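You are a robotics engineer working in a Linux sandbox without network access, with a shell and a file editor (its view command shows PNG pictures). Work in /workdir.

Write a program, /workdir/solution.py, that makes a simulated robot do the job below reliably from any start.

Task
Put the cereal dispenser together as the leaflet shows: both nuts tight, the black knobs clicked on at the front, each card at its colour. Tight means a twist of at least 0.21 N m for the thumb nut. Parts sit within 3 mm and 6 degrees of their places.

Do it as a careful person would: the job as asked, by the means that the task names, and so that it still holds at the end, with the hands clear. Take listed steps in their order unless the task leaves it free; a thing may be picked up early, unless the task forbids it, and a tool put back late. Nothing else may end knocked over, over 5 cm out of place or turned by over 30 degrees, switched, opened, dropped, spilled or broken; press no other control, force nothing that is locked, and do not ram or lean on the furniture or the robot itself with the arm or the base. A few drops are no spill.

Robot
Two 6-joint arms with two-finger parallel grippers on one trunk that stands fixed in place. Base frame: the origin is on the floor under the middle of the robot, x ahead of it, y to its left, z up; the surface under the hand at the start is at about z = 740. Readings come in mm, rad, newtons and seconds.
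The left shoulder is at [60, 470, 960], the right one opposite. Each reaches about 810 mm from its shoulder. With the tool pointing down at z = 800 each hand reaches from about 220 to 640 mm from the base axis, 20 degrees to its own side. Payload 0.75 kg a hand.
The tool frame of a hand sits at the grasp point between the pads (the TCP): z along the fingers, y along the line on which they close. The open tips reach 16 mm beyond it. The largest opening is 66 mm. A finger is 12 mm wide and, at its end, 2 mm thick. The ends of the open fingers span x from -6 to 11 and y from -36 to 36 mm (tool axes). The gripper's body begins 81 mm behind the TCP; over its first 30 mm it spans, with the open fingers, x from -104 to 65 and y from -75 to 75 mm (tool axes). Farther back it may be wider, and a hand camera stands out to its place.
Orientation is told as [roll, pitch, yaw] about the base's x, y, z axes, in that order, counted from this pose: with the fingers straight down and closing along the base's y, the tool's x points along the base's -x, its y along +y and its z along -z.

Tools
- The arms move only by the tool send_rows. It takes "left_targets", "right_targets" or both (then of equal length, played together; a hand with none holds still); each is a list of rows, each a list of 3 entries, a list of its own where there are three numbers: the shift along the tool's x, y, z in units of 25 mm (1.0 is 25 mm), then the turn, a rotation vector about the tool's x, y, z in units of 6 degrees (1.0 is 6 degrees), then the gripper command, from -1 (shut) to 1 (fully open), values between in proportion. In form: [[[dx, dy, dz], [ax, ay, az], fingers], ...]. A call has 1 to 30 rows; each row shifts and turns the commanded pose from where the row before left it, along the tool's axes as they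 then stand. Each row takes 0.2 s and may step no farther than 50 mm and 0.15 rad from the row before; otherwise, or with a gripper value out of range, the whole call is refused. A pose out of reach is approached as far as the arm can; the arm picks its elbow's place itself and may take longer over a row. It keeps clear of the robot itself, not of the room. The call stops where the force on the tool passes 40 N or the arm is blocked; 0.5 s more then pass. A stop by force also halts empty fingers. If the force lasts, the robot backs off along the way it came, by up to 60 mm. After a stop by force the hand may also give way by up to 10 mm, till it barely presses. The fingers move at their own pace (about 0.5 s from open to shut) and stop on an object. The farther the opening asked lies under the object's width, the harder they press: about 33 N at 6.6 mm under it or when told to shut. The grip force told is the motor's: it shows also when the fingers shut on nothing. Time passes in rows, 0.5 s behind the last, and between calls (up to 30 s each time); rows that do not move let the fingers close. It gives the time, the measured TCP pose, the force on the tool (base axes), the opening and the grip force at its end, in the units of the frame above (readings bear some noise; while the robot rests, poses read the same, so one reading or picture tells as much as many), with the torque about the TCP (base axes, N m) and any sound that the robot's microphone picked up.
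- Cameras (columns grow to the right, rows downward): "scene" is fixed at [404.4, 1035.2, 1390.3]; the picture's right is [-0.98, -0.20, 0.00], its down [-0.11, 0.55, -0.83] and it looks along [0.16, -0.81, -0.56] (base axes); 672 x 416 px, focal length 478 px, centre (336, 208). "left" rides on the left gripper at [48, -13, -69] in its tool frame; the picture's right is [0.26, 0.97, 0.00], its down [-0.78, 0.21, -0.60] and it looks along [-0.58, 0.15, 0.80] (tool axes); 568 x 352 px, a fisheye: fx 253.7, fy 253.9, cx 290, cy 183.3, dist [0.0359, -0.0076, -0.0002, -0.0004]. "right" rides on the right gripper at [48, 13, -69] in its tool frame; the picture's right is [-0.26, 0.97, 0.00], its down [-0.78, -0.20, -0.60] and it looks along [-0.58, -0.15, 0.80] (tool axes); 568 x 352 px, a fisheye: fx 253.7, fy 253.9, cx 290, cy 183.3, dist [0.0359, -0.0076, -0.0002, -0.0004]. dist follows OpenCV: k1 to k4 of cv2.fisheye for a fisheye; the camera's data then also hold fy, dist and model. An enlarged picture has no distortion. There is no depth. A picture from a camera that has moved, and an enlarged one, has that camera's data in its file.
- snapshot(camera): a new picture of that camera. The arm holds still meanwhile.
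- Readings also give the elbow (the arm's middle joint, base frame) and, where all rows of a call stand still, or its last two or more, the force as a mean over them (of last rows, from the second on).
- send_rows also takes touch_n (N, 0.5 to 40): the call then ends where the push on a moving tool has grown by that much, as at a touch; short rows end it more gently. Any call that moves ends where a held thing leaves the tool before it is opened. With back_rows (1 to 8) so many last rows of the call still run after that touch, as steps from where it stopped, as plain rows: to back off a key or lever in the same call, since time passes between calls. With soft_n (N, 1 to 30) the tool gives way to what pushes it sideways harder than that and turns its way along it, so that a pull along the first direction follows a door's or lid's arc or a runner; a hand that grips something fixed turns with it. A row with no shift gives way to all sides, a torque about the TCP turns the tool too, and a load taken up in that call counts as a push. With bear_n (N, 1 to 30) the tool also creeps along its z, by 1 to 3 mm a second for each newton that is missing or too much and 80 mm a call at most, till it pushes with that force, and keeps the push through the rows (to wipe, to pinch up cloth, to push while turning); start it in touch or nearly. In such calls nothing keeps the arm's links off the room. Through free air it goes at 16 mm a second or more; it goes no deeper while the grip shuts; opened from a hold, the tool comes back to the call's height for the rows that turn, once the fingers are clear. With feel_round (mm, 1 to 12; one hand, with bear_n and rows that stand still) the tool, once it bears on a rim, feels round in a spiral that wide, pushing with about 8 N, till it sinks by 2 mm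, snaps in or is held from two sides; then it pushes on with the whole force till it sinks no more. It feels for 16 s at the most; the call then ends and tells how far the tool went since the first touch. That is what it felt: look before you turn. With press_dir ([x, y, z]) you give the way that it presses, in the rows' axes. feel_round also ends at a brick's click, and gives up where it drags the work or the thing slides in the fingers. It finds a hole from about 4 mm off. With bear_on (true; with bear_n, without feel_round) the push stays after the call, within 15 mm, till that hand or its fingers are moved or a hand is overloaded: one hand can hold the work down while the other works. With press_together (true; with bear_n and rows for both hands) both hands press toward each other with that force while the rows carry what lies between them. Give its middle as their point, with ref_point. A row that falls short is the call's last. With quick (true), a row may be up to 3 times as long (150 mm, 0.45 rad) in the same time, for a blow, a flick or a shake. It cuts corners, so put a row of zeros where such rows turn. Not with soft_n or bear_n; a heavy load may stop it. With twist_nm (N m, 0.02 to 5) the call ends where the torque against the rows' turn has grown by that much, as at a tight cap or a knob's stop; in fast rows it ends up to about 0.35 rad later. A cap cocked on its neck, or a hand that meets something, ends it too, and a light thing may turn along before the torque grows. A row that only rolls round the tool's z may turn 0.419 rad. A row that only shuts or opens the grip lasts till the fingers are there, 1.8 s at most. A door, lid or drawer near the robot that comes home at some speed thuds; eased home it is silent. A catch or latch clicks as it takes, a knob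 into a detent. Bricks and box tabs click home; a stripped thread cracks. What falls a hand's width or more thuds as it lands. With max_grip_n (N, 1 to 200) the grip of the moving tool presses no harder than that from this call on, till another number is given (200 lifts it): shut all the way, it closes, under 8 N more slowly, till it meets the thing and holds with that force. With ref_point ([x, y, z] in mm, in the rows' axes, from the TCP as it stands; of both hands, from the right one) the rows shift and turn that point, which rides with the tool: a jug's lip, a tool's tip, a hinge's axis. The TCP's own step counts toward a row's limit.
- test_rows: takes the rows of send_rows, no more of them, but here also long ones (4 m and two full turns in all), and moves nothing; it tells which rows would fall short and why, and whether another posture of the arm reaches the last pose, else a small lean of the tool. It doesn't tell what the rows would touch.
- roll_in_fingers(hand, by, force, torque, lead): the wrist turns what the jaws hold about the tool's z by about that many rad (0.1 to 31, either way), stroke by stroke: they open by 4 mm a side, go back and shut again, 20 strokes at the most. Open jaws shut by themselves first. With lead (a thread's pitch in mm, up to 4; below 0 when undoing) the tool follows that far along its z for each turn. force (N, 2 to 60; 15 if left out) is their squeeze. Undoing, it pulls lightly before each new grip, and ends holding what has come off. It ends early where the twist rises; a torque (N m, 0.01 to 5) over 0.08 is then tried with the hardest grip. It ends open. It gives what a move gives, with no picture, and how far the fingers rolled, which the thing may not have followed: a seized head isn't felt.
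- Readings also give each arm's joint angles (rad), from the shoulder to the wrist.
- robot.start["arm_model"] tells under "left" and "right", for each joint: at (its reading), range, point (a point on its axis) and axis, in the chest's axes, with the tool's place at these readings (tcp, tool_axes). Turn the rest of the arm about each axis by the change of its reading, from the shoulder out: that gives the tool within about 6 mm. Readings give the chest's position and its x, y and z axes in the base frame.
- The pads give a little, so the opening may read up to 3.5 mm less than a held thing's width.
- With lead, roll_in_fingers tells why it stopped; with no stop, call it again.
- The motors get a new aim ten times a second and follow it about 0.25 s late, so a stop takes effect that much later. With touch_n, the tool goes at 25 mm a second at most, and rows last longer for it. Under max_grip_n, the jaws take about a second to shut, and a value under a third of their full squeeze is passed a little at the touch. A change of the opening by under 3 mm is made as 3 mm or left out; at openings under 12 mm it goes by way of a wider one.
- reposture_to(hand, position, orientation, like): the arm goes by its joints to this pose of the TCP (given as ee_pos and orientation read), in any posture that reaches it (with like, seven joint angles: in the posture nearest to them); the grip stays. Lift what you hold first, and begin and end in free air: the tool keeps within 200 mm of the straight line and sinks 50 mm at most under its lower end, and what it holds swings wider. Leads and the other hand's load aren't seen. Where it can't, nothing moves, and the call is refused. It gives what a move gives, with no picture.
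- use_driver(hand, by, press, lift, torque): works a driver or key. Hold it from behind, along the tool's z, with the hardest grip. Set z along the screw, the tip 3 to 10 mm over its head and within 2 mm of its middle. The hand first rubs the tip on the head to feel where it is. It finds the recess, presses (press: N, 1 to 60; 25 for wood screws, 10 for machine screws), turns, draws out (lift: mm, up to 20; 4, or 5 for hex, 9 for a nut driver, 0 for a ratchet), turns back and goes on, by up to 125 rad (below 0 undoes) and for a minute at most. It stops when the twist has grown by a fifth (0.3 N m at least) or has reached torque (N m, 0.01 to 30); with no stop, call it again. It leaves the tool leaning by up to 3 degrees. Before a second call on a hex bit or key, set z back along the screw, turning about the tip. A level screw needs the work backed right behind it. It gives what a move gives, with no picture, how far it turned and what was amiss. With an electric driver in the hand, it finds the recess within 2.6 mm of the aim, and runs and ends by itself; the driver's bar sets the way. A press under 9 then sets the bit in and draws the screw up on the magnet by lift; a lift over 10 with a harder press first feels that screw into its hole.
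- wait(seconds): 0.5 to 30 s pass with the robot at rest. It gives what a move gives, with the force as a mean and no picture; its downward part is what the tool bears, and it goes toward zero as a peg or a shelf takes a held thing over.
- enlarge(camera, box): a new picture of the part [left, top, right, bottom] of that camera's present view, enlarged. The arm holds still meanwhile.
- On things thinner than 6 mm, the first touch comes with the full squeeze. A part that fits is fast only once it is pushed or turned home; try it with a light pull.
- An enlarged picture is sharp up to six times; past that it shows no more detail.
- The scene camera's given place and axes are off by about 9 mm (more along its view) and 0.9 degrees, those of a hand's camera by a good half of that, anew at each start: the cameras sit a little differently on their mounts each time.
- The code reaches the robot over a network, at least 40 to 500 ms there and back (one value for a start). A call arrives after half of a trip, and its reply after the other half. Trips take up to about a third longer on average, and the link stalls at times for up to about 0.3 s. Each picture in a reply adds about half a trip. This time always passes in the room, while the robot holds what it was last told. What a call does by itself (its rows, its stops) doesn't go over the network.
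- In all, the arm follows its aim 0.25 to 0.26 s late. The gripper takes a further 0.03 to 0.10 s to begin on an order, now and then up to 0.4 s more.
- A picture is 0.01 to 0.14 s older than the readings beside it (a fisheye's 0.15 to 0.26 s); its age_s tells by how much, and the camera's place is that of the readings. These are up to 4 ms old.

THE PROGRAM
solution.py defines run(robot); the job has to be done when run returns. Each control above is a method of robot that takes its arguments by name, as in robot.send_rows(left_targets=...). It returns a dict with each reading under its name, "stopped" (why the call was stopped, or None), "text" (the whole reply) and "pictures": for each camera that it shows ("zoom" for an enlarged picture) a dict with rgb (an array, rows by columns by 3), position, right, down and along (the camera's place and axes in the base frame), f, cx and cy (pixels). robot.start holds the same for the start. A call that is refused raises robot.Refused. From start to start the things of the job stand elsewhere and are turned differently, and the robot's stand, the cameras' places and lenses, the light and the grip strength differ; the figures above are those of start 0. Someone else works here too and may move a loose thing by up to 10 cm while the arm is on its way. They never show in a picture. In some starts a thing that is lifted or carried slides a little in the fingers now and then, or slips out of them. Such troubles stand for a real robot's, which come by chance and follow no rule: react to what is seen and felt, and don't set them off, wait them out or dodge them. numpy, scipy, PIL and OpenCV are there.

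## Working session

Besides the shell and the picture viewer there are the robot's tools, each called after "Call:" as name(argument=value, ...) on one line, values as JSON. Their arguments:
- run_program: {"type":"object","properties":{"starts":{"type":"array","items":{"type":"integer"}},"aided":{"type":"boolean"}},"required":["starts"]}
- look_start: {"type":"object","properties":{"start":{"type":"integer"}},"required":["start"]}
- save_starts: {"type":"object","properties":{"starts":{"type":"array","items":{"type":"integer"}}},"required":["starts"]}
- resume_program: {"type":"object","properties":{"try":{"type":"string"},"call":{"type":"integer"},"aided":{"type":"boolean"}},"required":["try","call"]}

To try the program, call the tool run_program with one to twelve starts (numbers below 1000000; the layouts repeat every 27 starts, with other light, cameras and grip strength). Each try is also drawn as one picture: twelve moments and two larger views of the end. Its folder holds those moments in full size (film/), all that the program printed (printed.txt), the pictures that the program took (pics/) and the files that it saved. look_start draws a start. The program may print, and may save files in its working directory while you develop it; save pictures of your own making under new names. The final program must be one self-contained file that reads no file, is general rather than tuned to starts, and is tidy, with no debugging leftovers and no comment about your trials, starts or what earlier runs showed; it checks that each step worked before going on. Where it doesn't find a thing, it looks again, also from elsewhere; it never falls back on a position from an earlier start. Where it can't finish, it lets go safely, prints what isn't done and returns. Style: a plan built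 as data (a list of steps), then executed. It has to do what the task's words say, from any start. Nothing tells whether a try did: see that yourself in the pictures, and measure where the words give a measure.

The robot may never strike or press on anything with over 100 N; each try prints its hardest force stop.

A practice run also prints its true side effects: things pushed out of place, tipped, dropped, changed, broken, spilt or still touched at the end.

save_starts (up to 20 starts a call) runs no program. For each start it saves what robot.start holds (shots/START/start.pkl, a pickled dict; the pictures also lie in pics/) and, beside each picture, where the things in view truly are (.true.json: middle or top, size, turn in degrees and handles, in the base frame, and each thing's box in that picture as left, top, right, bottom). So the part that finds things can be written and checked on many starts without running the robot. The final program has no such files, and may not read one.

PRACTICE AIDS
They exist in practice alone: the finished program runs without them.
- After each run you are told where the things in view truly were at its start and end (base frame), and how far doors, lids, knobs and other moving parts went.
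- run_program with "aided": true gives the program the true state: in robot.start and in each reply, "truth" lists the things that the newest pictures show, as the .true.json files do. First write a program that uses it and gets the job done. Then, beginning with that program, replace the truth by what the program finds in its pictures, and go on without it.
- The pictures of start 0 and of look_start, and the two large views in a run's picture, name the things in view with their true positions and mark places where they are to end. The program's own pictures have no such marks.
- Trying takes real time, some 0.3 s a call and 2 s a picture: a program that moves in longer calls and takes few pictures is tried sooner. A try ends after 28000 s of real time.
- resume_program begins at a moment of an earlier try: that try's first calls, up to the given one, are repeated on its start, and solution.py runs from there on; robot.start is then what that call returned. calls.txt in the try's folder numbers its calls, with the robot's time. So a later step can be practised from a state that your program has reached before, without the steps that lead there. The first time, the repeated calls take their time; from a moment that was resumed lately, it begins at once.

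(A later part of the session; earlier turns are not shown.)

```bash
cd /workdir && cat src/j_moves.py
```

```text
# ------------------------------------------------------------------------------------------------
# Taking and putting.
# ------------------------------------------------------------------------------------------------

SEEN = 0.33         # the match from which a thing counts as seen where it is believed to be


class Moved(Trouble):
    """A thing was not where it was believed to be, and has been found again."""


def make_sure_of(w, thing):
    """Look from elsewhere for a thing that wasn't seen, and raise Moved unless it is where it was."""
    before = thing.T
    find_again(w, thing)
    length, turn = apart(before, thing.T)
    if max(length, turn * thing.kind.shape.radius) > 8:
        raise Moved(f"the {thing.kind.name} has been moved")


def pad_pose(arm):
    return arm.T @ pose(PAD)


def approach(w, arm, thing, grip):
    """Come over the thing, make sure of where it is, come down round it and close the fingers."""
    make_room(w, arm, [arm.solve(thing.T @ grip.before)])
    over = grip.over(thing.T, grip.lift)
    travel(w, arm, over, grip.opening)
    anchor = thing.parent if thing.kind is CARD and thing.parent else thing
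    steady(w, arm, [anchor])
    if anchor.parent is None:
        w.loosen(anchor, 1.5 * ON_TABLE[0], 80 / anchor.kind.shape.radius * ON_TABLE[1])
    point = apply(thing.T, (apply(grip.pose, PAD)[0] / 2, 0, 10)) if thing.kind is STAND else thing.middle
    matches, views = observe(w, list(dict.fromkeys([anchor, thing])), point, thing.kind.shape.radius + 10, [arm, None])
    if matches[0] < SEEN:
        make_sure_of(w, anchor)
        travel(w, arm, over, grip.opening)
    elif thing.kind.shape.marks and thing.parent is None:
        T = right_way_round([w.recall(view) for view in views], thing.kind, thing.T, w.bodies([thing]))
        if apart(T, thing.T)[1] > 1:
            w.lodge(thing, T, 1, 1)
            raise Moved(f"the {thing.kind.name} stands the other way round")
    T = thing.T @ grip.before
    slide(arm, grip.over(thing.T, grip.lift - 19), 80)
    arm.settle(grip.over(thing.T, grip.lift - 19), 1.2, tries=2)
    slide(arm, grip.over(thing.T, 1.5), 50, learn=False)
    if arm.T[2, 3] - T[2, 3] > 5:
        arm.lower(min(7, arm.T[2, 3] - T[2, 3]))
    if arm.T[2, 3] - T[2, 3] > 6:
        raise Trouble(f"the fingers didn't get down round the {thing.kind.name}")
    arm.settle(T, 0.8, PAD, tries=2)
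    arm.grip(0)
    note("gripped", thing.kind.name, arm.side, "tilt", grip.tilt, "width", arm.width, "of", grip.width, arm.squeeze)  #dbg
    if not holding(arm, grip):
        raise Trouble(f"the fingers missed the {thing.kind.name}")


def holding(arm, grip):
    return max(0.8, grip.width - 5.5) < arm.width < grip.width + 3.5


def take(w, arm, thing, grip):
    """Take the thing and lift it out of where it is."""
    if arm.held is thing:
        return
    w.trying = thing, arm, grip
    approach(w, arm, thing, grip)
    w.trying = None
    depth = thing.seat.depth if thing.seat else 11 * (thing.kind is CARD)
    w.put(thing, arm, arm.T @ inv(grip.pose), 0.2, 0.2)
    w.loosen(thing, (1.2, 0.4, 1.2), (1.5, 2, 1.5 + apart(grip.pose, grip.before)[1] / DEG / 4), pad_pose(arm))
    arm.held, thing.grip, thing.seat = thing, grip, None
    slide(arm, shifted(arm.T, (depth + 25) * UP), 50, learn=False)
    check_hold(w, arm, [arm, None])


def check_hold(w, arm, cameras, also=(), point=None, radius=None):
    """Make sure that the thing is in the fingers, and see how it sits there."""
    thing = arm.held
    if not holding(arm, thing.grip):
        raise Trouble(f"the {thing.kind.name} has slipped out")
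    w.loosen(thing, (1.5, 0.1, 1.5), (0.7, 3.5, 0.7), pad_pose(arm))
    point, radius = (thing.middle, thing.kind.shape.radius + 5) if point is None else (point, radius)
    matches, _ = observe(w, [*also, thing], point, radius, cameras)
    note("in hand", thing.kind.name, (twist_of(thing.local @ thing.grip.pose, PAD) * [1, 1, 1, 57, 57, 57]).round(1), np.round(matches, 2))  #dbg
    slip, thing.match = twist_of(thing.local @ thing.grip.pose, PAD), matches[-1]
    if norm(slip[:3]) > 12 or norm(slip[3:]) > 12 * DEG:
        thing.grip = replace(thing.grip, pose=inv(thing.local), lift=thing.grip.lift + 10)
        raise Moved(f"the {thing.kind.name} has shifted in the fingers")
    return matches


def believe_seated(w, thing, T):
    seat = thing.seat
    w.put(thing, seat.base, T, (0.7 * seat.play, 0.7 * seat.play, 0.3), (0.4, 0.4, 40 * seat.play / thing.kind.shape.radius))


def let_go(w, arm, seat):
    """Open the fingers, believe the thing to be in the seat, and draw the hand away."""
    thing = arm.held
    narrow = thing.kind is WHEEL and seat.base      # deep in the chute or wide open, the fingers would wedge
    if narrow and offset(thing, seat)[2] < 4:
        slide(arm, holding_at(thing, seat, 5, offset(thing, seat)[:2] / 2), 25, learn=False)
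    arm.grip(arm.width + 4 if narrow else thing.grip.opening)
    arm.held = None
    if seat.base is None:
        w.rest(thing, thing.T, 1.5, 2)
    else:
        thing.seat = seat
        believe_seated(w, thing, seat.T)
    slide(arm, shifted(arm.T, thing.grip.lift * seat.T[:3, :3] @ (0, thing.grip.slant, 1)), 70, learn=False)


def set_down(w, arm, spot):
    """Stand the thing in the hand on the table."""
    thing = arm.held
    make_room(w, arm, [arm.solve(spot.T @ thing.grip.pose)])
    travel(w, arm, spot.out(22) @ inv(thing.local))
    check_hold(w, arm, [arm])
    slide(arm, spot.out(6) @ inv(thing.local), 60)
    slide(arm, spot.out(-1.5) @ inv(thing.local), 25, learn=False)
    let_go(w, arm, spot)
    observe(w, [thing], thing.middle, thing.kind.shape.radius + 10, [arm, None])


def offset(thing, seat):
    """How the thing stands to its seat: a twist in the seat's axes. A wheel may stand at any turn."""
    if thing.kind is WHEEL:
        return twist_of(inv(seat.T) @ thing.T, HUB) * [1, 1, 1, 1, 0, 1]
    return twist_of(inv(seat.T) @ thing.T, np.zeros(3))


def check_fit(w, arm, seat, cameras):
    """See how the thing in the hand stands to its seat."""
    thing, stand = arm.held, w.of(STAND)[0]
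    w.loosen(stand, 0.5 * ON_TABLE[0], 0.2 * ON_TABLE[1])
    point = apply(seat.out(seat.depth), thing.kind.shape.middle * [1, 1, 0.3])
    matches = check_hold(w, arm, cameras, list(dict.fromkeys([stand, seat.base])), point, thing.kind.shape.radius + 25)
    if max(matches[:-1]) < 0.25:
        find_again(w, stand)
        raise Moved("the stand has been moved")
    note("check fit", thing.kind.name, (offset(thing, seat) * [1, 1, 1, 57, 57, 57]).round(2))  #dbg
    return offset(thing, seat)


def holding_at(thing, seat, out, aside=(0, 0)):
    """The tool's pose at which the thing in it is that far out of its seat and aside."""
    return seat.out(out) @ pose((*aside, 0)) @ inv(thing.local)


def line_up(w, arm, seat, cameras, out):
    """Hold the thing that far out of its seat, as exactly in line with it as the cameras can tell."""
    for _ in range(3):
        check_fit(w, arm, seat, cameras)
        T = holding_at(arm.held, seat, out)
        length, turn = apart(arm.T, T)
        if length < 5 and turn < 1.5 * DEG:
            break
        slide(arm, T, 40)


def sink(arm, seat):
    """Lower the thing onto its seat, and on into it if it enters. Tells how far out of its seat it ends."""
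    thing, entered = arm.held, seat.depth - min(3.5, 0.65 * seat.depth)
    for again in range(4):
        arm.lower(offset(thing, seat)[2] - entered + max(2.5, 1 + 1.5 * again))
        note("lowered", (offset(thing, seat) * [1, 1, 1, 57, 57, 57]).round(2), arm.force)  #dbg
        if offset(thing, seat)[2] < entered:
            return push_in(arm, seat, offset(thing, seat)[:2] / 2, max(0.5, seat.short - 2))
        if again and offset(thing, seat)[2] > seat.depth - 1.5:
            break
    return offset(thing, seat)[2]


def push_in(arm, seat, aside, till):
    """Move the thing straight into its seat, bit by bit, while it goes. Tells how far out of its seat it ends."""
    thing, held_up = arm.held, 0
    while held_up < 2:
        before = offset(thing, seat)[2]
        aim = max(till - 3.5, before - 7)
        slide(arm, holding_at(thing, seat, aim - 2 * held_up, aside), 25, learn=False)
        note("sink", round(aim, 1), (offset(thing, seat) * [1, 1, 1, 57, 57, 57]).round(2), arm.force)  #dbg
        if offset(thing, seat)[2] < till:
            break
        held_up = held_up + 1 if offset(thing, seat)[2] > before - 1.5 else 0
    return offset(thing, seat)[2]


def is_seated(thing, seat, short=0.0):
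    miss = offset(thing, seat)
    raised = miss[2] + 100 * abs(miss[4]) * (thing.kind is PAN)     # the pan may catch on the rim with one end
    return raised < short + min(3.0, 0.5 * seat.depth) and norm(miss[:2]) < 3.5 and norm(miss[3:5]) < 3.5 * DEG


def poise(arm, seat, spot):
    thing = arm.held
    arm.poise(holding_at(thing, seat, seat.depth, spot), thing.local[:3, 3],
              thing.kind.shape.bounds[1][:2].max() if thing.kind.period else 5)
    note("poised", spot, (offset(thing, seat) * [1, 1, 1, 57, 57, 57]).round(2))  #dbg


def fingers_fit(arm, seat, out):
    """Whether the fingers stay off what the thing in them is to sit on, when it is that far out of its seat."""
    T = inv(seat.base.T) @ holding_at(arm.held, seat, out)
    return seat.base.kind.shape.distance(apply(T, jaws_shape(2 * math.ceil(arm.held.grip.width / 2)).skin(7))).min() > 0


def peck(w, arm, seat, cameras):
    """Bring the thing down on spots ever farther round its seat, till it goes in."""
    thing = arm.held
    for k, spot in enumerate(spots(18)):
        if k % 3 == 0:
            line_up(w, arm, seat, cameras, seat.depth + 5)
            if (k and thing.match < 0.25) or not fingers_fit(arm, seat, seat.short + 2.5):
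                raise Trouble(f"the {thing.kind.name} sits badly in the fingers")
        poise(arm, seat, spot)
        if sink(arm, seat) < seat.short + min(5, 0.7 * seat.depth):
            check_fit(w, arm, seat, cameras)
            if is_seated(thing, seat, seat.short):
                return
        out = offset(thing, seat)[2]
        if out < seat.depth - 6:
            slide(arm, holding_at(thing, seat, seat.depth + 5, offset(thing, seat)[:2]), 25, learn=False)
        else:
            arm.lower(out - seat.depth - 5, learn=True)
    raise Trouble(f"the {thing.kind.name} didn't go into its place")


def bring_over(w, arm, seat):
    """Carry the thing in the hand over its seat, and have the other hand watch. Gives the cameras to look with."""
    thing = arm.held
    travel(w, arm, holding_at(thing, seat, seat.depth + 18))
    watching = watch(w, w.other(arm), seat.out(seat.depth)[:3, 3], arm.solve(seat.T @ thing.grip.pose))
    return [arm, None] + [w.other(arm)] * watching


def confirm(w, arm, thing, cameras):
    """See that the thing that was let go sits in its seat. If it doesn't, learn where it is and raise Trouble."""
    seat, stand, radius = thing.seat, w.of(STAND)[0], thing.kind.shape.radius
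    for slack in (1.5, 5.0, 5.0):
        w.put(thing, seat.base, seat.T, slack, 40 * slack / radius)
        if thing.kind is WHEEL:
            w.loosen(thing, 0, 15 * FORWARD, thing.T @ pose(HUB))
        w.loosen(stand, slack / 3 * ON_TABLE[0], slack / 8 * ON_TABLE[1])
        match = observe(w, list(dict.fromkeys([stand, seat.base, thing])), thing.middle, radius + 15 * slack, cameras)[0][-1]
        note("placed", thing.kind.name, (offset(thing, seat) * [1, 1, 1, 57, 57, 57]).round(2), round(match, 2))  #dbg
        if match >= SEEN and (thing.kind is KNOB or is_seated(thing, seat, 2.0 * (thing.kind is NUT))):
            believe_seated(w, thing, blend(seat.T, thing.T, 1.0 if thing.kind is WHEEL else 0.5))
            thing.done = True
            return
        if slack < 2:
            watch(w, arm, thing.middle)
    if match < SEEN:
        with contextlib.suppress(Trouble):
            find_again(w, thing, fallen=True, looks=[look_nearby])
        if thing.missing or apart(thing.T, seat.T)[0] < 3:      # it was seen seated in the hand, and lies nowhere else
            thing.seat, thing.missing, thing.done = seat, False, True
            believe_seated(w, thing, seat.T)
            return
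    raise Trouble(f"the {thing.kind.name} doesn't sit in its place")


def insert(w, arm, seat):
    """Put the thing in the hand into its seat."""
    thing = arm.held
    cameras = bring_over(w, arm, seat)
    peck(w, arm, seat, cameras)
    let_go(w, arm, seat)
    confirm(w, arm, thing, cameras)


def free_up(w, thing, keep_out=()):
    """The ways of taking the thing. If there is none, neighbours that keep the hands from it are set aside first."""
    empty_hands(w, thing)
    if not can_take(w, thing):
        near = loose_near(w, thing, 150)[:5]
        groups = (group for count in (1, 2) for group in itertools.combinations(near, count))
        group = next((group for group in groups if can_take(w, thing, group)), ())
        note("free up", thing.kind.name, [other.kind.name for other in group])  #dbg
        for other in group:
            set_aside(w, other, [*keep_out, circle(thing.middle, thing.kind.shape.radius + 70)[:, :2]])
    return holds(w, thing)


def set_aside(w, thing, keep_out, spared=()):
    """Put the thing down outside these polygons; smaller ones may have to make way. Tells whether there was a place."""
    lesser = [other for other in loose_near(w, thing, math.inf)
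              if other.kind.shape.radius < thing.kind.shape.radius and other not in spared and thing.parent is None]
    ways = holds(w, thing)
    direct = way_aside(w, thing, ways, keep_out, lesser=lesser)
    way = direct or way_aside(w, thing, easy_holds(w, thing), keep_out, lesser=lesser)
    note("aside", thing.kind.name, way and (round(way[0], 1), way[1].side, way[2].tilt, way[3].T[:2, 3].round(), [t.kind.name for t in way[4]], bool(direct)))  #dbg
    if not ways or not way:
        return False
    _, arm, grip, spot, first = way
    if first:
        for other in first:
            set_aside(w, other, [*keep_out, thing.kind.footprint(spot.T)], spared)
        return set_aside(w, thing, keep_out, [*spared, *first])
    if direct:
        take(w, arm, thing, grip)
    elif way_toward(w, thing, ways, spot):
        arm, spot = fetch(w, thing, spot)
    else:
        return False
    set_down(w, arm, spot)
    return True


def empty_hands(w, but=None):
    """Stand what the hands hold on the table."""
    for arm in w.arms:
        if arm.held not in (None, but):
            way = way_aside(w, arm.held, holds(w, arm.held))
            if not way:
                raise Trouble(f"there is no room for the {arm.held.kind.name}")
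            set_down(w, arm, way[3])


def turn_up(w, thing):
    """Turn a toppled part one step toward upright, or else bring it to where that can be done."""
    empty_hands(w)
    kind, ways = thing.kind, free_up(w, thing)
    turns, edges = righting(kind, ways), list(np.stack([w.table, np.roll(w.table, 1, 0)], 1))
    thing.kind = kind.after
    way = way_aside(w, thing, [(cost, arm, turned) for cost, arm, _, turned in turns], edges,
                    onward=righting(kind.after, easy_holds(w, thing)) if kind.after.after else None)
    thing.kind = kind
    way = way or way_aside(w, thing, ways, edges, righting(kind, easy_holds(w, thing)))
    if not way:
        raise Trouble(f"no grip serves to right the {kind.name}")
    _, arm, grip, spot, _ = way
    first = next((before for *_, before, turned in turns if turned is grip), grip)
    note("turn up", kind.name, len(ways), len(turns), round(way[0], 1), arm.side, grip.tilt, spot.T[:2, 3].round(), first is not grip)  #dbg
    take(w, arm, thing, first)
    if first is not grip:
        thing.kind, thing.grip, thing.failed = kind.after, grip, ()
        w.put(thing, arm, thing.T @ first.pose @ inv(grip.pose), 1.0, 2.0)
    set_down(w, arm, spot)


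def set_upright(w, thing):
    for _ in range(8):
        if not thing.kind.after:
            return
        turn_up(w, thing)
        find_again(w, thing, fallen=True)
    raise Trouble(f"the {thing.kind.name} keeps toppling")


def fetch(w, thing, seat):
    """Get the thing into a hand in a grip that serves the seat, by way of the table if need be."""
    for _ in range(4):
        ways = free_up(w, thing)
        if not ways:
            raise Trouble(f"the {thing.kind.name} is out of reach")
        direct = next(iter(seating_ways(w, thing, ways[:120], seat)), None)
        penalty = math.inf if (thing.parent, thing.grip) in thing.failed[-1:] else 0
        aside = None if direct and (direct[0] + penalty < 5 or thing.kind is CARD) else way_toward(w, thing, ways, seat)
        note("ways", thing.kind.name, len(ways), *[way and (round(way[0], 1), way[1].side, way[2].tilt, way[3].T[:2, 3].round()) for way in (direct, aside)])  #dbg
        if direct and (aside is None or direct[0] + penalty < aside[0] + 0.5):
            _, arm, grip, seat = direct
            take(w, arm, thing, grip)
            return arm, seat
        aside = aside or way_aside(w, thing, ways)
        if aside is None:
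            break
        take(w, aside[1], thing, aside[2])
        set_down(w, aside[1], aside[3])
    raise Trouble(f"no grip on the {thing.kind.name} serves its place")
```

View /workdir/runs/059_start114/film.png

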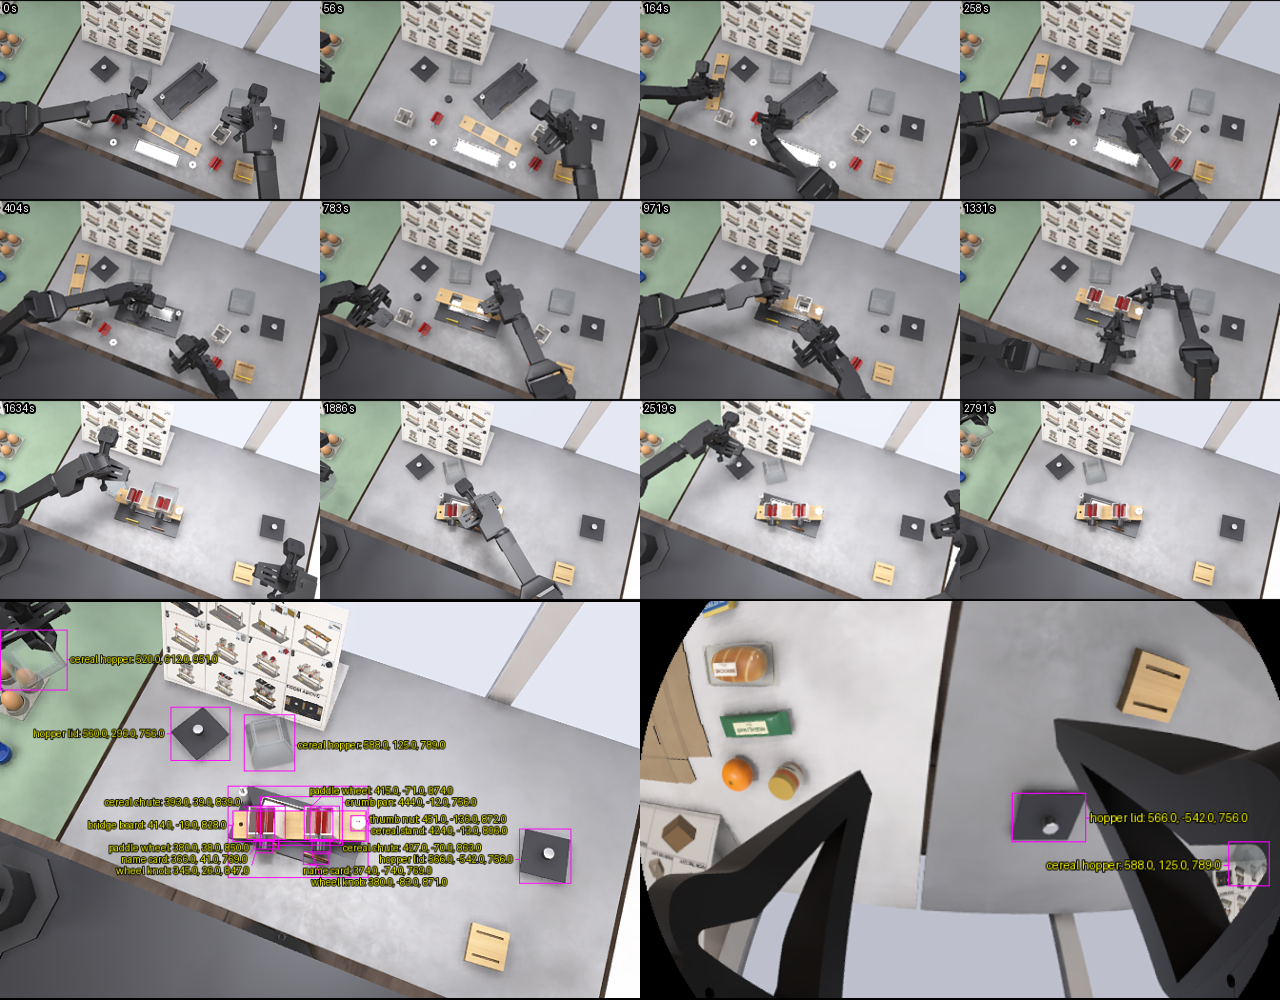

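```bash
cd /workdir && grep -E "SAY|DROP|FAILED|STEP" runs/054_start114/log.txt | cut -c1-170 | sed -n 8,60p; ls runs/059_start114/pics | sort -n | grep png | head -30 | tr '\n' ' '; grep -E "CALL|SOUND" runs/059_start114/log.txt | cut -c1-200 | head
```

```text
[294 482s 551w] STEP 5 right card in its slot
[327 524s 603w] STEP 6 bridge on the posts
[336 539s 615w] SAY bridge on the posts the fingers didn't get down round the bridge
[382 601s 693w] STEP 7 first thumb nut on its stud
[398 630s 721w] DROP nut row 9/15 from [ 405. -172.  894.] to ([388.0, -181.0, 747.0], -71.0, 0, [740.0, 755.0])
[398 630s 721w] SAY first thumb nut on its stud dropped
[456 718s 831w] STEP 8 second thumb nut on its stud
[473 742s 853w] DROP nut row 13/39 from [ 208.  222. 1040.] to ([311.0, 212.0, 7.0], 109.0, 0, [0.0, 15.0])
[473 742s 853w] SAY second thumb nut on its stud dropped
[494 788s 912w] SAY second thumb nut on its stud no grip serves to right the nut
[496 799s 919w] SAY second thumb nut on its stud no grip serves to right the nut
[498 801s 921w] SAY second thumb nut on its stud no grip serves to right the nut
[498 801s 921w] FAILED 8 second thumb nut on its stud
[498 801s 921w] STEP 11 first chute in the bridge
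[531 846s 973w] STEP 12 second chute in the bridge
[562 890s 1030w] STEP 13 first wheel in its chute
[577 910s 1050w] DROP wheel row 5/22 from [293. 148. 921.] to ([375.0, 493.0, 760.0], 64.0, 90, [740.0, 780.0])
[577 910s 1050w] SAY first wheel in its chute dropped
[664 1009s 1173w] STEP 14 second wheel in its chute
[681 1036s 1197w] DROP wheel row 4/21 from [ 326. -349.  872.] to ([292.0, -422.0, 760.0], 89.0, 90, [740.0, 780.0])
[681 1036s 1197w] SAY second wheel in its chute dropped
[730 1099s 1273w] STEP 15 first knob clicked on
[746 1125s 1299w] DROP knob row 8/53 from [388. 267. 980.] to ([448.0, 207.0, 751.0], -116.0, 180, [740.0, 762.0])
[746 1125s 1299w] SAY first knob clicked on dropped
[875 1344s 1585w] STEP 16 second knob clicked on
[893 1378s 1619w] DROP knob row 8/41 from [ 522. -408.  903.] to ([509.0, -410.0, 751.0], -87.0, 0, [740.0, 762.0])
[893 1378s 1619w] SAY second knob clicked on dropped
[961 1471s 1777w] STEP 17 first hopper on its chute
[981 1502s 1804w] DROP hopper row 11/20 from [ 542. -170.  969.] to ([474.0, -227.0, 787.0], -125.0, 72, [726.0, 848.0])
[981 1502s 1804w] SAY first hopper on its chute dropped
[1044 1602s 1924w] STEP 18 second hopper on its chute
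[1064 1634s 1958w] DROP hopper row 13/20 from [ 440.   56. 1068.] to ([485.0, 172.0, 788.0], 60.0, 90, [740.0, 836.0])
[1064 1634s 1958w] SAY second hopper on its chute dropped
[1085 1676s 2006w] SAY second hopper on its chute the hopper is out of reach
[1087 1681s 2009w] SAY second hopper on its chute the hopper is out of reach
[1089 1683s 2011w] SAY second hopper on its chute the hopper is out of reach
[1089 1683s 2011w] FAILED 18 second hopper on its chute
1126_scene.png 1131_zoom.png 1133_zoom.png 1134_zoom.png 1136_left.png 1137_zoom.png 1139_zoom.png 1141_zoom.png 1142_zoom.png 1145_left.png 1146_left.png 1147_zoom.png 1155_left.png 1156_zoom.png 1159_left.png 1164_zoom.png 1165_zoom.png 1168_zoom.png 1171_zoom.png 1172_zoom.png 1174_left.png 1175_left.png 1176_zoom.png 1183_left.png 1184_zoom.png 1186_left.png 1191_zoom.png 1193_zoom.png 1195_zoom.png 1196_zoom.png [1214 1900s 1679w] CALL send_rows stopped in row 28 (left hand): the force on the tool passed its limit at 40 N (the readings are from after the stop); the commanded pose is now the measured one | lef
[1333 2169s 1981w] CALL send_rows stopped in row 29 (left hand): the force on the tool passed its limit at 40 N (the readings are from after the stop); the commanded pose is now the measured one | lef
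```

```bash
cd /workdir && ls runs/054_start114/pics | sort -n | grep png | awk -F_ '$1>1105 && $1<1130' | tr '\n' ' '; python3 - <<'E'
import cv2,numpy as np
d='/workdir/runs/059_start114/'
import glob
f=sorted(glob.glob(d+'film/08*'))[0]
ims=[cv2.resize(cv2.imread(p),(672,416)) for p in (f,d+'pics/1126_scene.png')]
cv2.imwrite('/tmp/a.png',np.hstack(ims))
E
sed -n 1055,1066p runs/054_start114/calls.txt
```

```text
1114_left.png 1115_zoom.png 1120_left.png 1121_scene.png 1126_zoom.png 1128_zoom.png 1129_zoom.png 1055 1619.1 s send_rows
1056 1620.9 s send_rows
1057 1621.0 s snapshot
1058 1621.1 s enlarge
1059 1626.1 s send_rows
1060 1630.1 s send_rows
1061 1632.7 s wait
1062 1633.9 s send_rows
1063 1634.0 s snapshot
1064 1634.1 s snapshot
1065 1635.2 s wait
1066 1636.2 s send_rows
```

View /tmp/a.png

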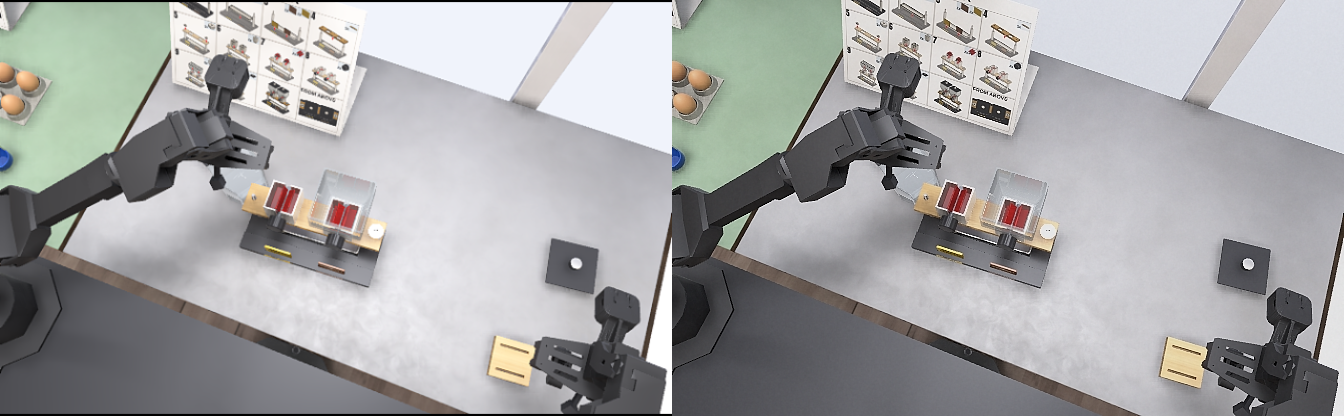

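```bash
cd /workdir && python3 - <<'E'
import cv2,numpy as np
d='/workdir/runs/059_start114/pics/'
ims=[]
for n in '1146_left 1147_zoom 1155_left 1156_zoom 1159_left 1165_zoom'.split():
    im=cv2.resize(cv2.imread(d+n+'.png'),(500,310)); cv2.putText(im,n,(5,20),0,.6,(0,0,255),2); ims.append(im)
cv2.imwrite('/tmp/a.png',np.vstack([np.hstack(ims[:3]),np.hstack(ims[3:])]))
E
cat src/g_room.py
```

```text
# ------------------------------------------------------------------------------------------------
# Clearance and travel. The room is a map of heights, so the way straight up from a clear pose is clear.
# ------------------------------------------------------------------------------------------------

LEEWAY = 55.0       # what the arms keep between them
TALLEST = 98.0      # of the loose things, any of which may have been moved unseen


class Trouble(Exception):
    """A step went wrong in a way that trying it again may mend."""


class Grid:
    """Square cells over all of the table."""
    CORNER, EXTENT = np.array([0.0, -900.0]), np.array([1080.0, 1800.0])

    def __init__(self, cell):
        self.cell, self.size = cell, np.rint(self.EXTENT / cell).astype(int)

    def cells(self, points):
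        return np.clip(np.rint((points[..., :2] - self.CORNER) / self.cell).astype(np.int32), 0, self.size - 1)

    def read(self, image, points):
        cells = self.cells(points)
        return image[..., cells[..., 0], cells[..., 1]]

    def paint(self, image, points, value):
        """Fill the points' convex hull."""
        return cv2.fillConvexPoly(image, cv2.convexHull(self.cells(points)[:, ::-1].astype(np.int32)), value)


class Room:
    GRID = Grid(3.0)

    def __init__(self, w, arm, touched=(), gone=(), alone=False):
        """The room as this arm finds it, or would without the other. Its fingers may meet the touched things."""
        self.arm, self.other = arm, []
        other = w.other(arm)
        if not alone:
            self.expect(other, other.q)
        gone = [*gone, arm.held, other.held]
        self.loose = cv2.dilate(self.heights(w.bodies(gone)), cv2.getStructuringElement(cv2.MORPH_ELLIPSE, (9, 9)))
        self.tight = cv2.dilate(self.heights(w.bodies([*gone, *touched])), np.ones((3, 3), np.uint8))

    def expect(self, other, q):
        """Also keep clear of the other arm at these joint readings."""
        self.other += other.bodies(q, other.width)
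        if other.held:
            self.other.append((other.held.kind.shape, other.tool(q) @ other.held.local))

    def heights(self, bodies):
        top = np.full(self.GRID.size, TABLE, np.float32)
        for hull in sorted((apply(T, h) for shape, T in bodies for h in shape.hulls), key=lambda h: h[:, 2].max()):
            self.GRID.paint(top, hull, float(hull[:, 2].max()))
        top[:61] = TABLE + 95       # the robot's own stand, and the arm's foot on it
        return self.GRID.paint(top, circle(self.arm.shoulder, 90), TABLE + 170)

    def above(self, heights, points):
        return float((points[:, 2] - self.GRID.read(heights, points)).min())

    def points(self, q, width):
        """Points on the fingers, on the palm and forearm, and on the load."""
        jaws, palm, _, _, forearm = self.arm.bodies(q, width)
        held = self.arm.held
        return (apply(jaws[1], jaws[0].skin(7)), np.vstack([apply(T, shape.skin(22)) for shape, T in (palm, forearm)]),
                apply(jaws[1] @ held.local, held.kind.shape.skin(14)) if held else np.zeros((0, 3)))

    def leeway(self, q, width):
        """How far the arm is from the other one, at least; up to 100."""
        fingers, rest, load = self.points(q, width)
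        points = np.vstack([fingers[::4], rest, load])
        distances = [100.0]
        for shape, T in self.other:
            near = points[norm(points - apply(T, shape.middle), axis=1) < shape.radius + 100]
            distances += [float(shape.distance(apply(inv(T), near)).min())] if len(near) else []
        return min(distances)

    def clear(self, q, width, travelling=False):
        """Whether the arm is clear of the things; when travelling, well clear, with its load."""
        fingers, rest, load = self.points(q, width)
        if travelling:
            points = np.vstack([rest, fingers[::2], load])
            return points[:, 2].min() >= TABLE + TALLEST + 10 and self.above(self.loose, points) >= 16
        return self.above(self.tight, fingers) >= 0.5 and self.above(self.loose, rest) >= 4

    def passable(self, a, b, width, leeway):
        count = 2 + int(np.abs((b - a) * [1, 1, 1, 0.5, 0.5, 0.35]).max() / 0.035)
        path = [a + (b - a) * k / (count - 1) for k in sorted(range(count), key=lambda k: (k % 4 != 2, k))]
        return all(self.clear(q, width, True) and self.leeway(q, width) >= leeway for q in path)


def rising(arm, q, height):
    """Joint readings on the way up from q; where the arm can't go straight up, the hand draws back too."""
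    path, T = [q], arm.tool(q)
    inward = unit((arm.shoulder - T[:3, 3]) * [1, 1, 0])
    for _ in range(round(height / 15)):
        for back in (0, 5, 12, 25):
            step = arm.solve(shifted(T, 15 * UP + back * inward), SPARE * (len(path) > 4))
            if step is not None and np.abs(step - path[-1]).max() < 0.5:
                break
        else:
            step = path[-1] - [0, 0.03, 0, 0, 0, 0]
        path.append(step)
        T = arm.tool(step)
    return path


def route(w, arm, goal, width, leeway=LEEWAY, low=False):
    """A clear way for the arm to the goal's joint readings: up, across and down."""
    room = Room(w, arm)
    if room.leeway(goal, width) < leeway:
        return None
    leeway = min(leeway, room.leeway(arm.q, width)) - 4
    ends = [rising(arm, q, 330) for q in (arm.q, goal)]
    lowest = [next((k for k, q in enumerate(path) if room.clear(q, width, True)), None) for path in ends]
    if None in lowest:
        return None
    home = arm.solve(parked(arm))
    for extra, detour in itertools.product((0, 2) if low else (0, 2, 4, 7, 10, 14, 19), (False, True)):
        up, down = (path[:max(k, min(k + extra, extra + 2)) + 1] for path, k in zip(ends, lowest))
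        across = [up[-1], down[-1]]
        if detour:
            if extra < 7:
                continue
            across[1:1] = [np.r_[q[0], home[1:3], q[3:]] for q in across]
        if (all(room.passable(a, b, width, leeway) for a, b in zip(across, across[1:]))
                and all(room.leeway(q, width) >= leeway for q in up + down)):
            return up[1:] + across[1:-1] + down[::-1]
    return None


def parked(arm):
    return pose((300, arm.shoulder[1], 1050), aimed(0))


def move(arm, path, speed, **how):
    """Follow the path, and raise Trouble if the robot stops short."""
    if path is None:
        raise Trouble("a pose is out of reach")
    stopped = arm.follow(path, speed, **how)
    if stopped:
        raise Trouble(f"the {arm.side} arm stopped: {stopped}")


def travel(w, arm, T, opening=None, yields=2):
    """Take the tool to T over all things. If need be the other arm makes way, and this one first for that."""
    goal = arm.solve(T)
    if goal is None:
        raise Trouble("a pose is out of reach")
    if np.abs(goal - arm.q).max() < 0.02 and opening in (None, arm.opening):
        return
    width = max(arm.width, opening or 0)
    if arm.lost:
        room, path = Room(w, arm), rising(arm, arm.q, 330)
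        free = next((k for k, q in enumerate(path) if room.clear(q, width, True)), 4)
        move(arm, path[1:free + 3], 100, learn=False)
        arm.restate()
    path, other = route(w, arm, goal, width, low=bool(arm.held)), w.other(arm)      # a load may slip, so it is kept low
    if path is None and yields and apart(other.T, parked(other))[0] > 30:
        travel(w, other, parked(other), yields=yields - 1)
    path = path or route(w, arm, goal, width) or route(w, arm, goal, width, 0.6 * LEEWAY)
    if path is None:
        raise Trouble("no clear way was found")
    if opening is not None and opening != arm.opening and len(path) > 5 and arm.T[2, 3] < TABLE + 290:
        move(arm, path[:4], 200, learn=False)
        path = path[4:]
    move(arm, path, 150 if arm.held else 300, opening=opening)


def make_room(w, arm, path):
    """Send the other arm away if it is near where this one is to go."""
    room, other = Room(w, arm), w.other(arm)
    if any(room.leeway(q, WIDE) < LEEWAY for q in path if q is not None):
        travel(w, other, parked(other))


def slide(arm, T, speed=60.0, **how):
    """Take the tool straight to T."""
    move(arm, arm.line(arm.q, T), speed, **how)


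def gazing(arm, eye, point):
    """The tool's pose at which its camera is at the eye and has the point in the clear."""
    ray = np.asarray(point, float) - eye
    R = aimed(math.atan2(ray[1], ray[0]) + 8 * DEG * arm.sign, angle_between(ray, -UP) - 17 * DEG)
    return pose(eye - R @ arm.camera.local[:3, 3], R)
```

View /tmp/a.png

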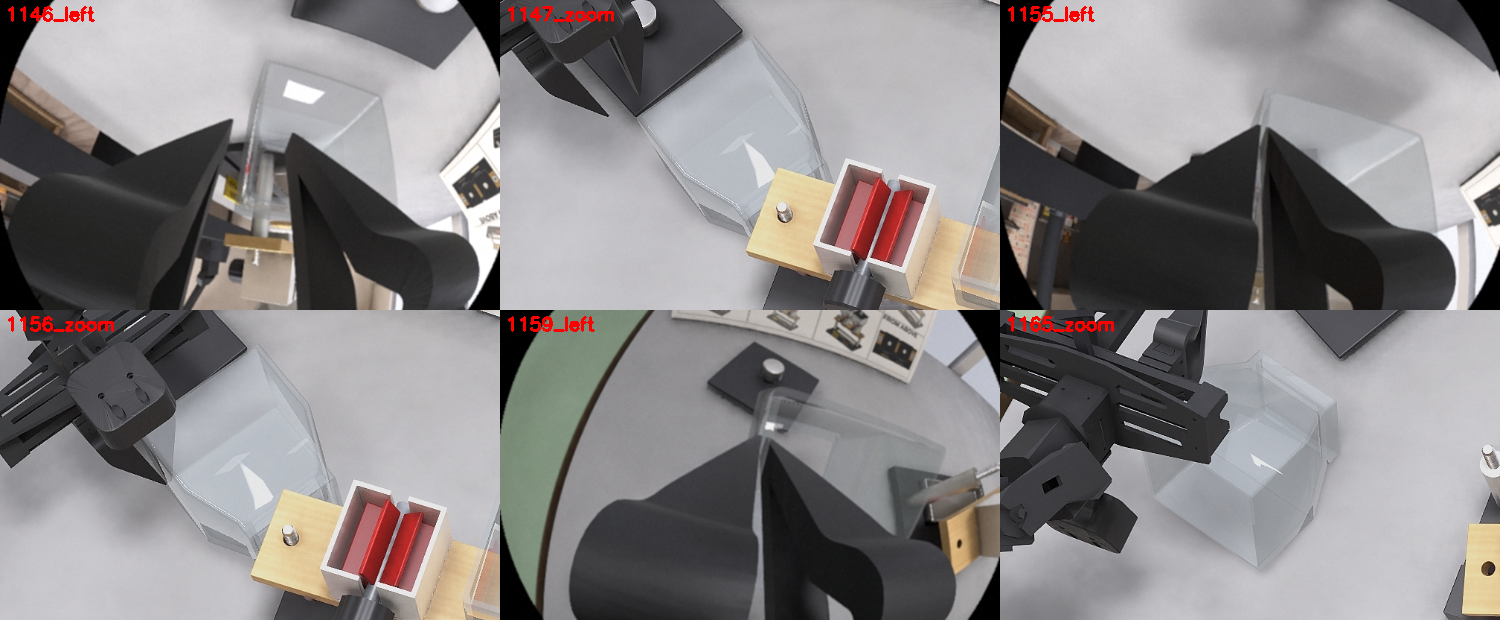

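```bash
cd /workdir && grep -v -E "s (send_rows|enlarge|snapshot)$" runs/057_start128/calls.txt | cut -c1-200 | head -40; cat src/e_arm.py
```

```text
830 1282.7 s wait
831 1283.9 s wait
1048 1590.6 s reposture_to
1058 1606.5 s reposture_to
1175 1780.2 s wait
1176 1781.3 s wait
1179 1785.5 s reposture_to
# ------------------------------------------------------------------------------------------------
# One arm: its kinematics with calibrated errors, its hand's shape, and moves that allow for friction.
# ------------------------------------------------------------------------------------------------

DOWN = np.diag([-1.0, 1.0, -1.0])
UPPER_ARM, FOREARM, WRIST = np.array([59.55, 0.0, 300.0]), 300.0, 199.7
LOWEST = np.array([-2.0, -1.6, 0.39, -3.01, 0.16, -3.01])
HIGHEST = np.array([2.0, 1.215, 2.95, 3.01, 2.18, 3.01])
SPARE = np.array([0.0, 0.01, 0.11, 0.06, 0.05, 0.06])       # what plans leave of that range for corrections
WIDE = 66.0
# Standard deviations of an arm's errors: the joints' zeros, the shoulder's pose, the tool's pose, and
# what the joints stray beyond that from one posture to the next.
STRAY = np.array([0.7, 1.0, 1.0, 2.0, 2.0, 2.0]) * 1e-3
SCATTER = np.array([0.9, 0.0, 4.5, 1.5, 2.5, 1.5]) * 1e-3     # of the joints about their aims
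ARM_DOUBT = np.r_[np.array([1, 1, 1, 3.5, 3.5, 3.5]) * DEG, [2.0] * 3, [0.3 * DEG] * 3,
                  [1.0] * 3, [0.25 * DEG] * 3, STRAY]


def aimed(yaw, tilt=0.0):
    """The tool's axes: fingers down, then leaning by tilt in the direction yaw, camera trailing."""
    return rz(yaw) @ ry(-tilt) @ DOWN


def finger_point(side, width, x, z, out=0.0):
    return np.array([x, side * (width / 2 + 0.3 + 0.0962 * (16 - z) + out), z])


def finger_edges(width):
    """The straight edges of both fingers that the hand's camera sees, in the tool's frame."""
    s = Shape(clear=True)
    for k in (-1, 1):
        at = functools.partial(finger_point, k, width)
        s.line(at(7.5, 16, 1.4), at(18.3, -39.6, 20.5))
        s.line(at(7.5, 16), at(18.3, -39.6))
        s.sides([at(7.5, 16), at(-2.5, 16), at(1.15, -2), at(1.15, -2)],
                [at(-2.5, 16), at(-27.3, -53.6), at(-17.1, -53.6), at(9.8, -45.6)])
    return s


@functools.lru_cache(None)
def jaws_shape(width):
    """The solids of the fingers, in the tool's frame."""
    s = Shape()
    for k in (-1, 1):
        tip, waist, root = (16, -2.5, 7.5, 1.6), (-40, -22.5, 18.4, 21), (-81, -30, 24, 22)
        for rings in ((tip, waist), (waist, (-50, -26, 27, 22), root)):
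            s.solid([finger_point(k, width, x, z, out) for z, *xs, thick in rings for x in xs for out in (0, thick)])
    return s


@functools.lru_cache(None)
def palm_shape(sign):
    """The solids of the hand's body and its cameras, in the tool's frame."""
    s = Shape()
    s.block(-25, 25, -78, 78, -112, -81)
    s.block(-32, 32, -32, 32, -225, -112)
    s.block(-104, -30, -24, 24, -150, -81)
    s.block(34, 66, 13 * sign - 17, 13 * sign + 17, -125, -64)
    return s


def link_shapes():
    column, upper, fore = Shape(), Shape(), Shape()
    column.block(-75, 75, -75, 75, -130, 45)
    upper.block(-35, 35, -55, 55, 0, 330)
    upper.block(-35, 95, -55, 55, 265, 335)
    fore.block(-32, 32, -50, 50, -30, 200)
    fore.block(-30, 30, -42, 42, 200, 325)
    return column, upper, fore


LINKS = link_shapes()


class Frame:
    """A pose that is given in its parent's frame, and that pictures correct."""
    size = 6

    def __init__(self):
        self.parent, self.local = None, np.eye(4)

    @property
    def T(self):
        return self.local if self.parent is None else self.parent.T @ self.local

    def slopes(self, pivot):
        return carry(self.T, pivot)

    def nudge(self, by):
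        self.local = self.local @ motion(by, np.zeros(3))


class Arm(Frame):
    size = len(ARM_DOUBT)
    snaps = 0       # how many have been heard in its moves

    def __init__(self, robot, side):
        super().__init__()
        self.robot, self.side = robot, side
        self.sign = 1 if side == "right" else -1
        self.shoulder = np.array([60.0, -470.0 * self.sign, 960.0])
        self.errors = np.zeros(self.size)
        self.nudge(0.0)
        self.camera, self.held, self.lost = Frame(), None, False
        self.read(robot.start)
        self.opening, self.looked_from = min(WIDE, self.width), self.q
        self.command, self.aim, self.goal = self.reading, self.q, self.q
        self.way, self.edges = np.zeros(6), np.zeros((2, 6))

    @property
    def T(self):
        return self.tool(self.q)

    def nudge(self, by):
        self.errors = self.errors + by
        self.zeros = self.errors[:6] + self.errors[18:]
        self.base, self.tip = motion(self.errors[6:12], self.shoulder), motion(self.errors[12:18], np.zeros(3))

    def read(self, reply):
        roll, pitch, yaw = reply[f"{self.side}_orientation"]
        self.reading = pose(reply[f"{self.side}_ee_pos"], rz(yaw) @ ry(pitch) @ rx(roll) @ DOWN)
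        coarse = np.delete(np.array(reply[f"{self.side}_joint angles"], float), 2)
        T, points, axes = self.links(coarse)
        J = np.cross(axes, T[:3, 3] - np.array(points))
        self.q = coarse + J @ np.linalg.solve(J.T @ J + 170 ** 2 * np.eye(3), (self.reading - T)[:3, 3])
        self.width = reply[f"{self.side}_gripper_width"]
        self.squeeze = reply[f"{self.side}_grasp_force"]  #dbg
        self.force = np.array(reply[f"{self.side}_ft_force"])  #dbg
        self.torque = np.array(reply[f"{self.side}_torque"])
        self.snaps += any(sound in str(reply.get("heard")) for sound in ("snap", "click"))
        self.reply = reply  #dbg
        return reply

    def lose_aim(self):
        """After a stop, the robot goes on from about where the tool is."""
        self.way, self.edges, self.lost = np.zeros(6), np.zeros((2, 6)), True
        self.aim, self.goal, self.command = self.q, self.q, self.reading

    def links(self, q):
        """The frames at the shoulder, elbow, wrist and tool, and the six axes, without errors."""
        turn = rz(self.sign * q[0])
        elbow = self.shoulder + turn @ ry(q[1]) @ UPPER_ARM
        fore = turn @ ry(q[1] + q[2])
        wrist = elbow + fore[:, 2] * FOREARM
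        rolled = fore @ rz(self.sign * q[3])
        R = rolled @ ry(q[4]) @ rz(self.sign * q[5])
        axes = [self.sign * UP, turn[:, 1], turn[:, 1], self.sign * fore[:, 2], rolled[:, 1], self.sign * R[:, 2]]
        return pose(wrist + R[:, 2] * WRIST, R), [self.shoulder, self.shoulder, elbow, wrist, wrist, wrist], axes

    def tool(self, q):
        """Where the tool truly is at these joint readings."""
        return self.base @ self.links(q + self.zeros)[0] @ self.tip

    def bodies(self, q, width):
        """The solids of the jaws, the palm and the links, as (shape, pose)."""
        q = q + self.zeros
        T, points, _ = self.links(q)
        turn = rz(self.sign * q[0])
        poses = pose(points[0], turn), pose(points[0], turn @ ry(q[1])), pose(points[2], turn @ ry(q[1] + q[2]))
        T = self.base @ T @ self.tip
        return [(jaws_shape(2 * round(width / 2)), T), (palm_shape(self.sign), T), *zip(LINKS, poses)]

    def slopes(self, pivot):
        """How the tool moves about the pivot with each of the errors; the first six are the joints."""
        T, points, axes = self.links(self.q + self.zeros)
        joints = np.vstack([np.cross(axes, pivot - np.array(points)).T, np.array(axes).T])
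        return np.hstack([joints, carry(pose(self.shoulder), pivot), carry(T, pivot), joints])

    def solve(self, T, spare=0.0):
        """The joint readings at which the tool truly is at T, or None."""
        T = inv(self.base) @ T @ inv(self.tip)
        x, y, z = T[:3, 3] - T[:3, 2] * WRIST - self.shoulder
        upper, crook = norm(UPPER_ARM), math.atan2(UPPER_ARM[0], UPPER_ARM[2])
        c = (x * x + y * y + z * z - upper ** 2 - FOREARM ** 2) / (2 * upper * FOREARM)
        if abs(c) >= 1:
            return None
        bend, turn = math.acos(c), math.atan2(y, x)
        lean = math.atan2(math.hypot(x, y), z) - math.atan2(FOREARM * math.sin(bend), upper + FOREARM * c)
        M = (rz(turn) @ ry(lean + bend)).T @ T[:3, :3]
        q = np.array([self.sign * turn, lean - crook, bend + crook, self.sign * math.atan2(M[1, 2], M[0, 2]),
                      math.acos(min(1, max(-1, M[2, 2]))), self.sign * math.atan2(M[2, 1], -M[2, 0])])
        q -= self.zeros
        return q if np.all(q >= LOWEST + spare) and np.all(q <= HIGHEST - spare) else None

    def line(self, q, T, step=12.0):
        """Joint readings along the straight line from the tool's pose at q to T, or None."""
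        start = self.tool(q)
        length, turn = apart(start, T)
        count = max(1, math.ceil(max(length, 120 * turn) / step))
        path = [q] + [self.solve(blend(start, T, k / count)) for k in range(1, count + 1)]
        if any(p is None for p in path) or np.abs(np.diff(path, axis=0)).max() > 0.6:
            return None
        return path[1:]

    def lead(self, q, way):
        """How far each joint's command has to lead it while it moves that way."""
        out = norm((self.links(q)[1][3] - self.shoulder)[:2])
        band = np.array([0.003, 0.004 + 3.4e-5 * out, 0.009, 0.004, 0.005, 0.003])
        learnt = np.where(way > 0, self.edges[1], np.where(way < 0, self.edges[0], self.edges.mean(0)))
        return np.array([0, -5.3e-5 * out, -0.004, 0, 0, 0]) + way * band + learnt

    def rows(self, aims, opening):
        """Rows that take the commanded pose through these joint aims."""
        rows = []
        for aim in aims:
            start, end = self.command, self.links(aim)[0]
            length, turn = apart(start, end)
            count = max(1, math.ceil(max(length / 49, turn / 0.148)))
            for k in range(1, count + 1):
                T = blend(start, end, k / count)
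                D = inv(self.command) @ T
                rows.append([list(D[:3, 3] / 25), list(rotvec(D[:3, :3]) / (6 * DEG)), opening / 33 - 1])
                self.command = T
        self.aim, self.opening = aims[-1], opening
        return rows

    def send(self, rows, **options):
        for first in range(0, len(rows), 30):
            reply = self.read(self.robot.send_rows(**{f"{self.side}_targets": rows[first:first + 30]}, **options))
            stopped = reply["stopped"] or ("out of reach" in reply["text"] and "a row fell short")
            if stopped:
                self.lose_aim()
                return stopped
        return None

    def paced(self, path, speed):
        """The path in rows of 0.2 s at this speed (mm/s), with a gentle start and end."""
        fine = np.vstack([np.linspace(a, b, 2 + int(np.abs(b - a).max() / 0.05))[1:] for a, b in zip(path, path[1:])])
        fine = np.vstack([path[:1], fine])
        poses = [self.links(q)[0] for q in fine]
        steps = [max(length, 330 * turn) + 1e-9 for length, turn in map(apart, poses, poses[1:])]
        along = np.r_[0, np.cumsum(np.maximum(steps, 220 * np.abs(np.diff(fine, axis=0)).max(1)))]
        marks, left, step = [], along[-1], min(3.0, speed / 5)
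        while left > 0:
            marks.append(left)
            left -= min(step, max(12.0, left / 2))
            step = min(2.2 * step, speed / 5)
        return [np.array([np.interp(m, along, joint) for joint in fine.T]) for m in marks[::-1]]

    def follow(self, path, speed=220.0, opening=None, learn=True, start=None, **options):
        """Move through these joint readings. Tells why the robot stopped short, or None."""
        start = last = self.q if start is None else start
        self.goal, aims = path[-1], []
        for q in self.paced(np.array([start, *path]), speed):
            moves = np.abs(q - last) > 0.0009
            self.way = np.where(moves, np.sign(q - last), self.way)
            last = np.where(moves, q, last)
            aims.append(q + self.lead(q, self.way))
        stopped = self.send(self.rows(aims + aims[-1:] * 2, self.opening if opening is None else opening), **options)
        if learn and not stopped:
            miss = np.clip(path[-1] - self.q, -0.02, 0.02)
            far = np.abs(self.q - start).max() > 0.12
            for row, way in enumerate((-1, 1)):
                self.edges[row] += miss * np.where(self.way == way, 0.5, 0.45 if far else 0.2)
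        return stopped

    def settle(self, T, tolerance=1.0, point=(0, 0, 16), tries=5):
        """Correct the last move till the point (tool axes) is where it would be with the tool at T."""
        q = self.solve(T)
        for left in range(tries, -1, -1):
            now = self.T
            miss = apply(now, point) - apply(T, point)
            miss = max(norm(miss[:2]), abs(miss[2]) / 2.5, 60 * apart(now, T)[1])
            if miss < tolerance or not left or q is None or self.follow([q], 60):
                return

    def jog(self, steps, learn=True):
        """Turn some joints by these steps in one row, while friction holds the others."""
        self.goal, self.way = self.q + steps, np.sign(steps)
        stopped = self.send(self.rows([self.goal + self.lead(self.goal, self.way)] * 3, self.opening))
        if learn and not stopped:
            self.edges += np.clip(self.goal - self.q, -0.01, 0.01) * np.where(self.way == [[1], [-1]], 0.15, 0.35)
        return stopped

    def lower(self, by, learn=False):
        """Lower the hand by its shoulder joint alone, which keeps it on a known arc."""
        return self.jog(np.eye(6)[1] * by / norm((self.T[:3, 3] - self.shoulder)[:2]), learn)

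    def poise(self, T, point, radius, tolerance=0.45, tries=6):
        """Trim the joints till lowering by a few mm would take the point (tool axes) to where it is at T."""
        weights = np.array([1, 1, 1, 30, 30, radius])
        choices = [np.array(c) for c in itertools.product((0, 1), (1,), *[(0, 1)] * 4)]
        for left in range(tries, -1, -1):
            pivot = apply(self.T, point)
            J, miss = weights[:, None] * self.slopes(pivot)[:, :6], weights * twist_of(T @ inv(self.T), pivot)
            options = [np.linalg.lstsq(J * c, miss, rcond=1e-9)[0] * c for c in choices]
            misses = norm(options @ J.T - miss, axis=1)
            steps = options[np.argmin(np.hypot(misses, 0.4 * norm(choices * SCATTER * norm(J[:2], axis=0), axis=1)))]
            steps = options[0] if misses[0] < tolerance or not left else steps
            height = -steps[1] * J[2, 1]
            steps[1] = 0 if 2 < height < 8 else (height - 4.5) / -J[2, 1]
            note("poise", round(misses[0], 2), round(height, 1), (1000 * steps).round(), level=2)  #dbg
            if not left or not steps.any() or self.jog(steps):
                return

    def roll(self, by, step, **options):
        """Turn the tool about its own z, in rows of at most this step."""
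        count = math.ceil(abs(by) / step + 1e-6)
        self.command, self.aim = self.command @ pose(R=rz(by)), self.aim + [0, 0, 0, 0, 0, self.sign * by]
        return self.send([[[0, 0, 0], [0, 0, by / count / (6 * DEG)], self.opening / 33 - 1]] * count, **options)

    def grip(self, opening):
        self.send(self.rows([self.aim], opening))
        return self.width

    def rest(self):
        self.read(self.robot.wait(seconds=0.5))

    def restate(self):
        """Tell the robot anew where the hand, free in the air, is to be, so that the command is known."""
        self.lose_aim()
        self.aim = self.q + self.lead(self.q, self.way)
        self.command = self.links(self.aim)[0]
        angles = list(Rotation.from_matrix(self.command[:3, :3] @ DOWN).as_euler("xyz"))
        self.read(self.robot.reposture_to(hand=self.side, position=list(self.command[:3, 3]), orientation=angles,
                                          like=list(np.insert(self.q, 2, 0.0))))
        self.lost = False
```

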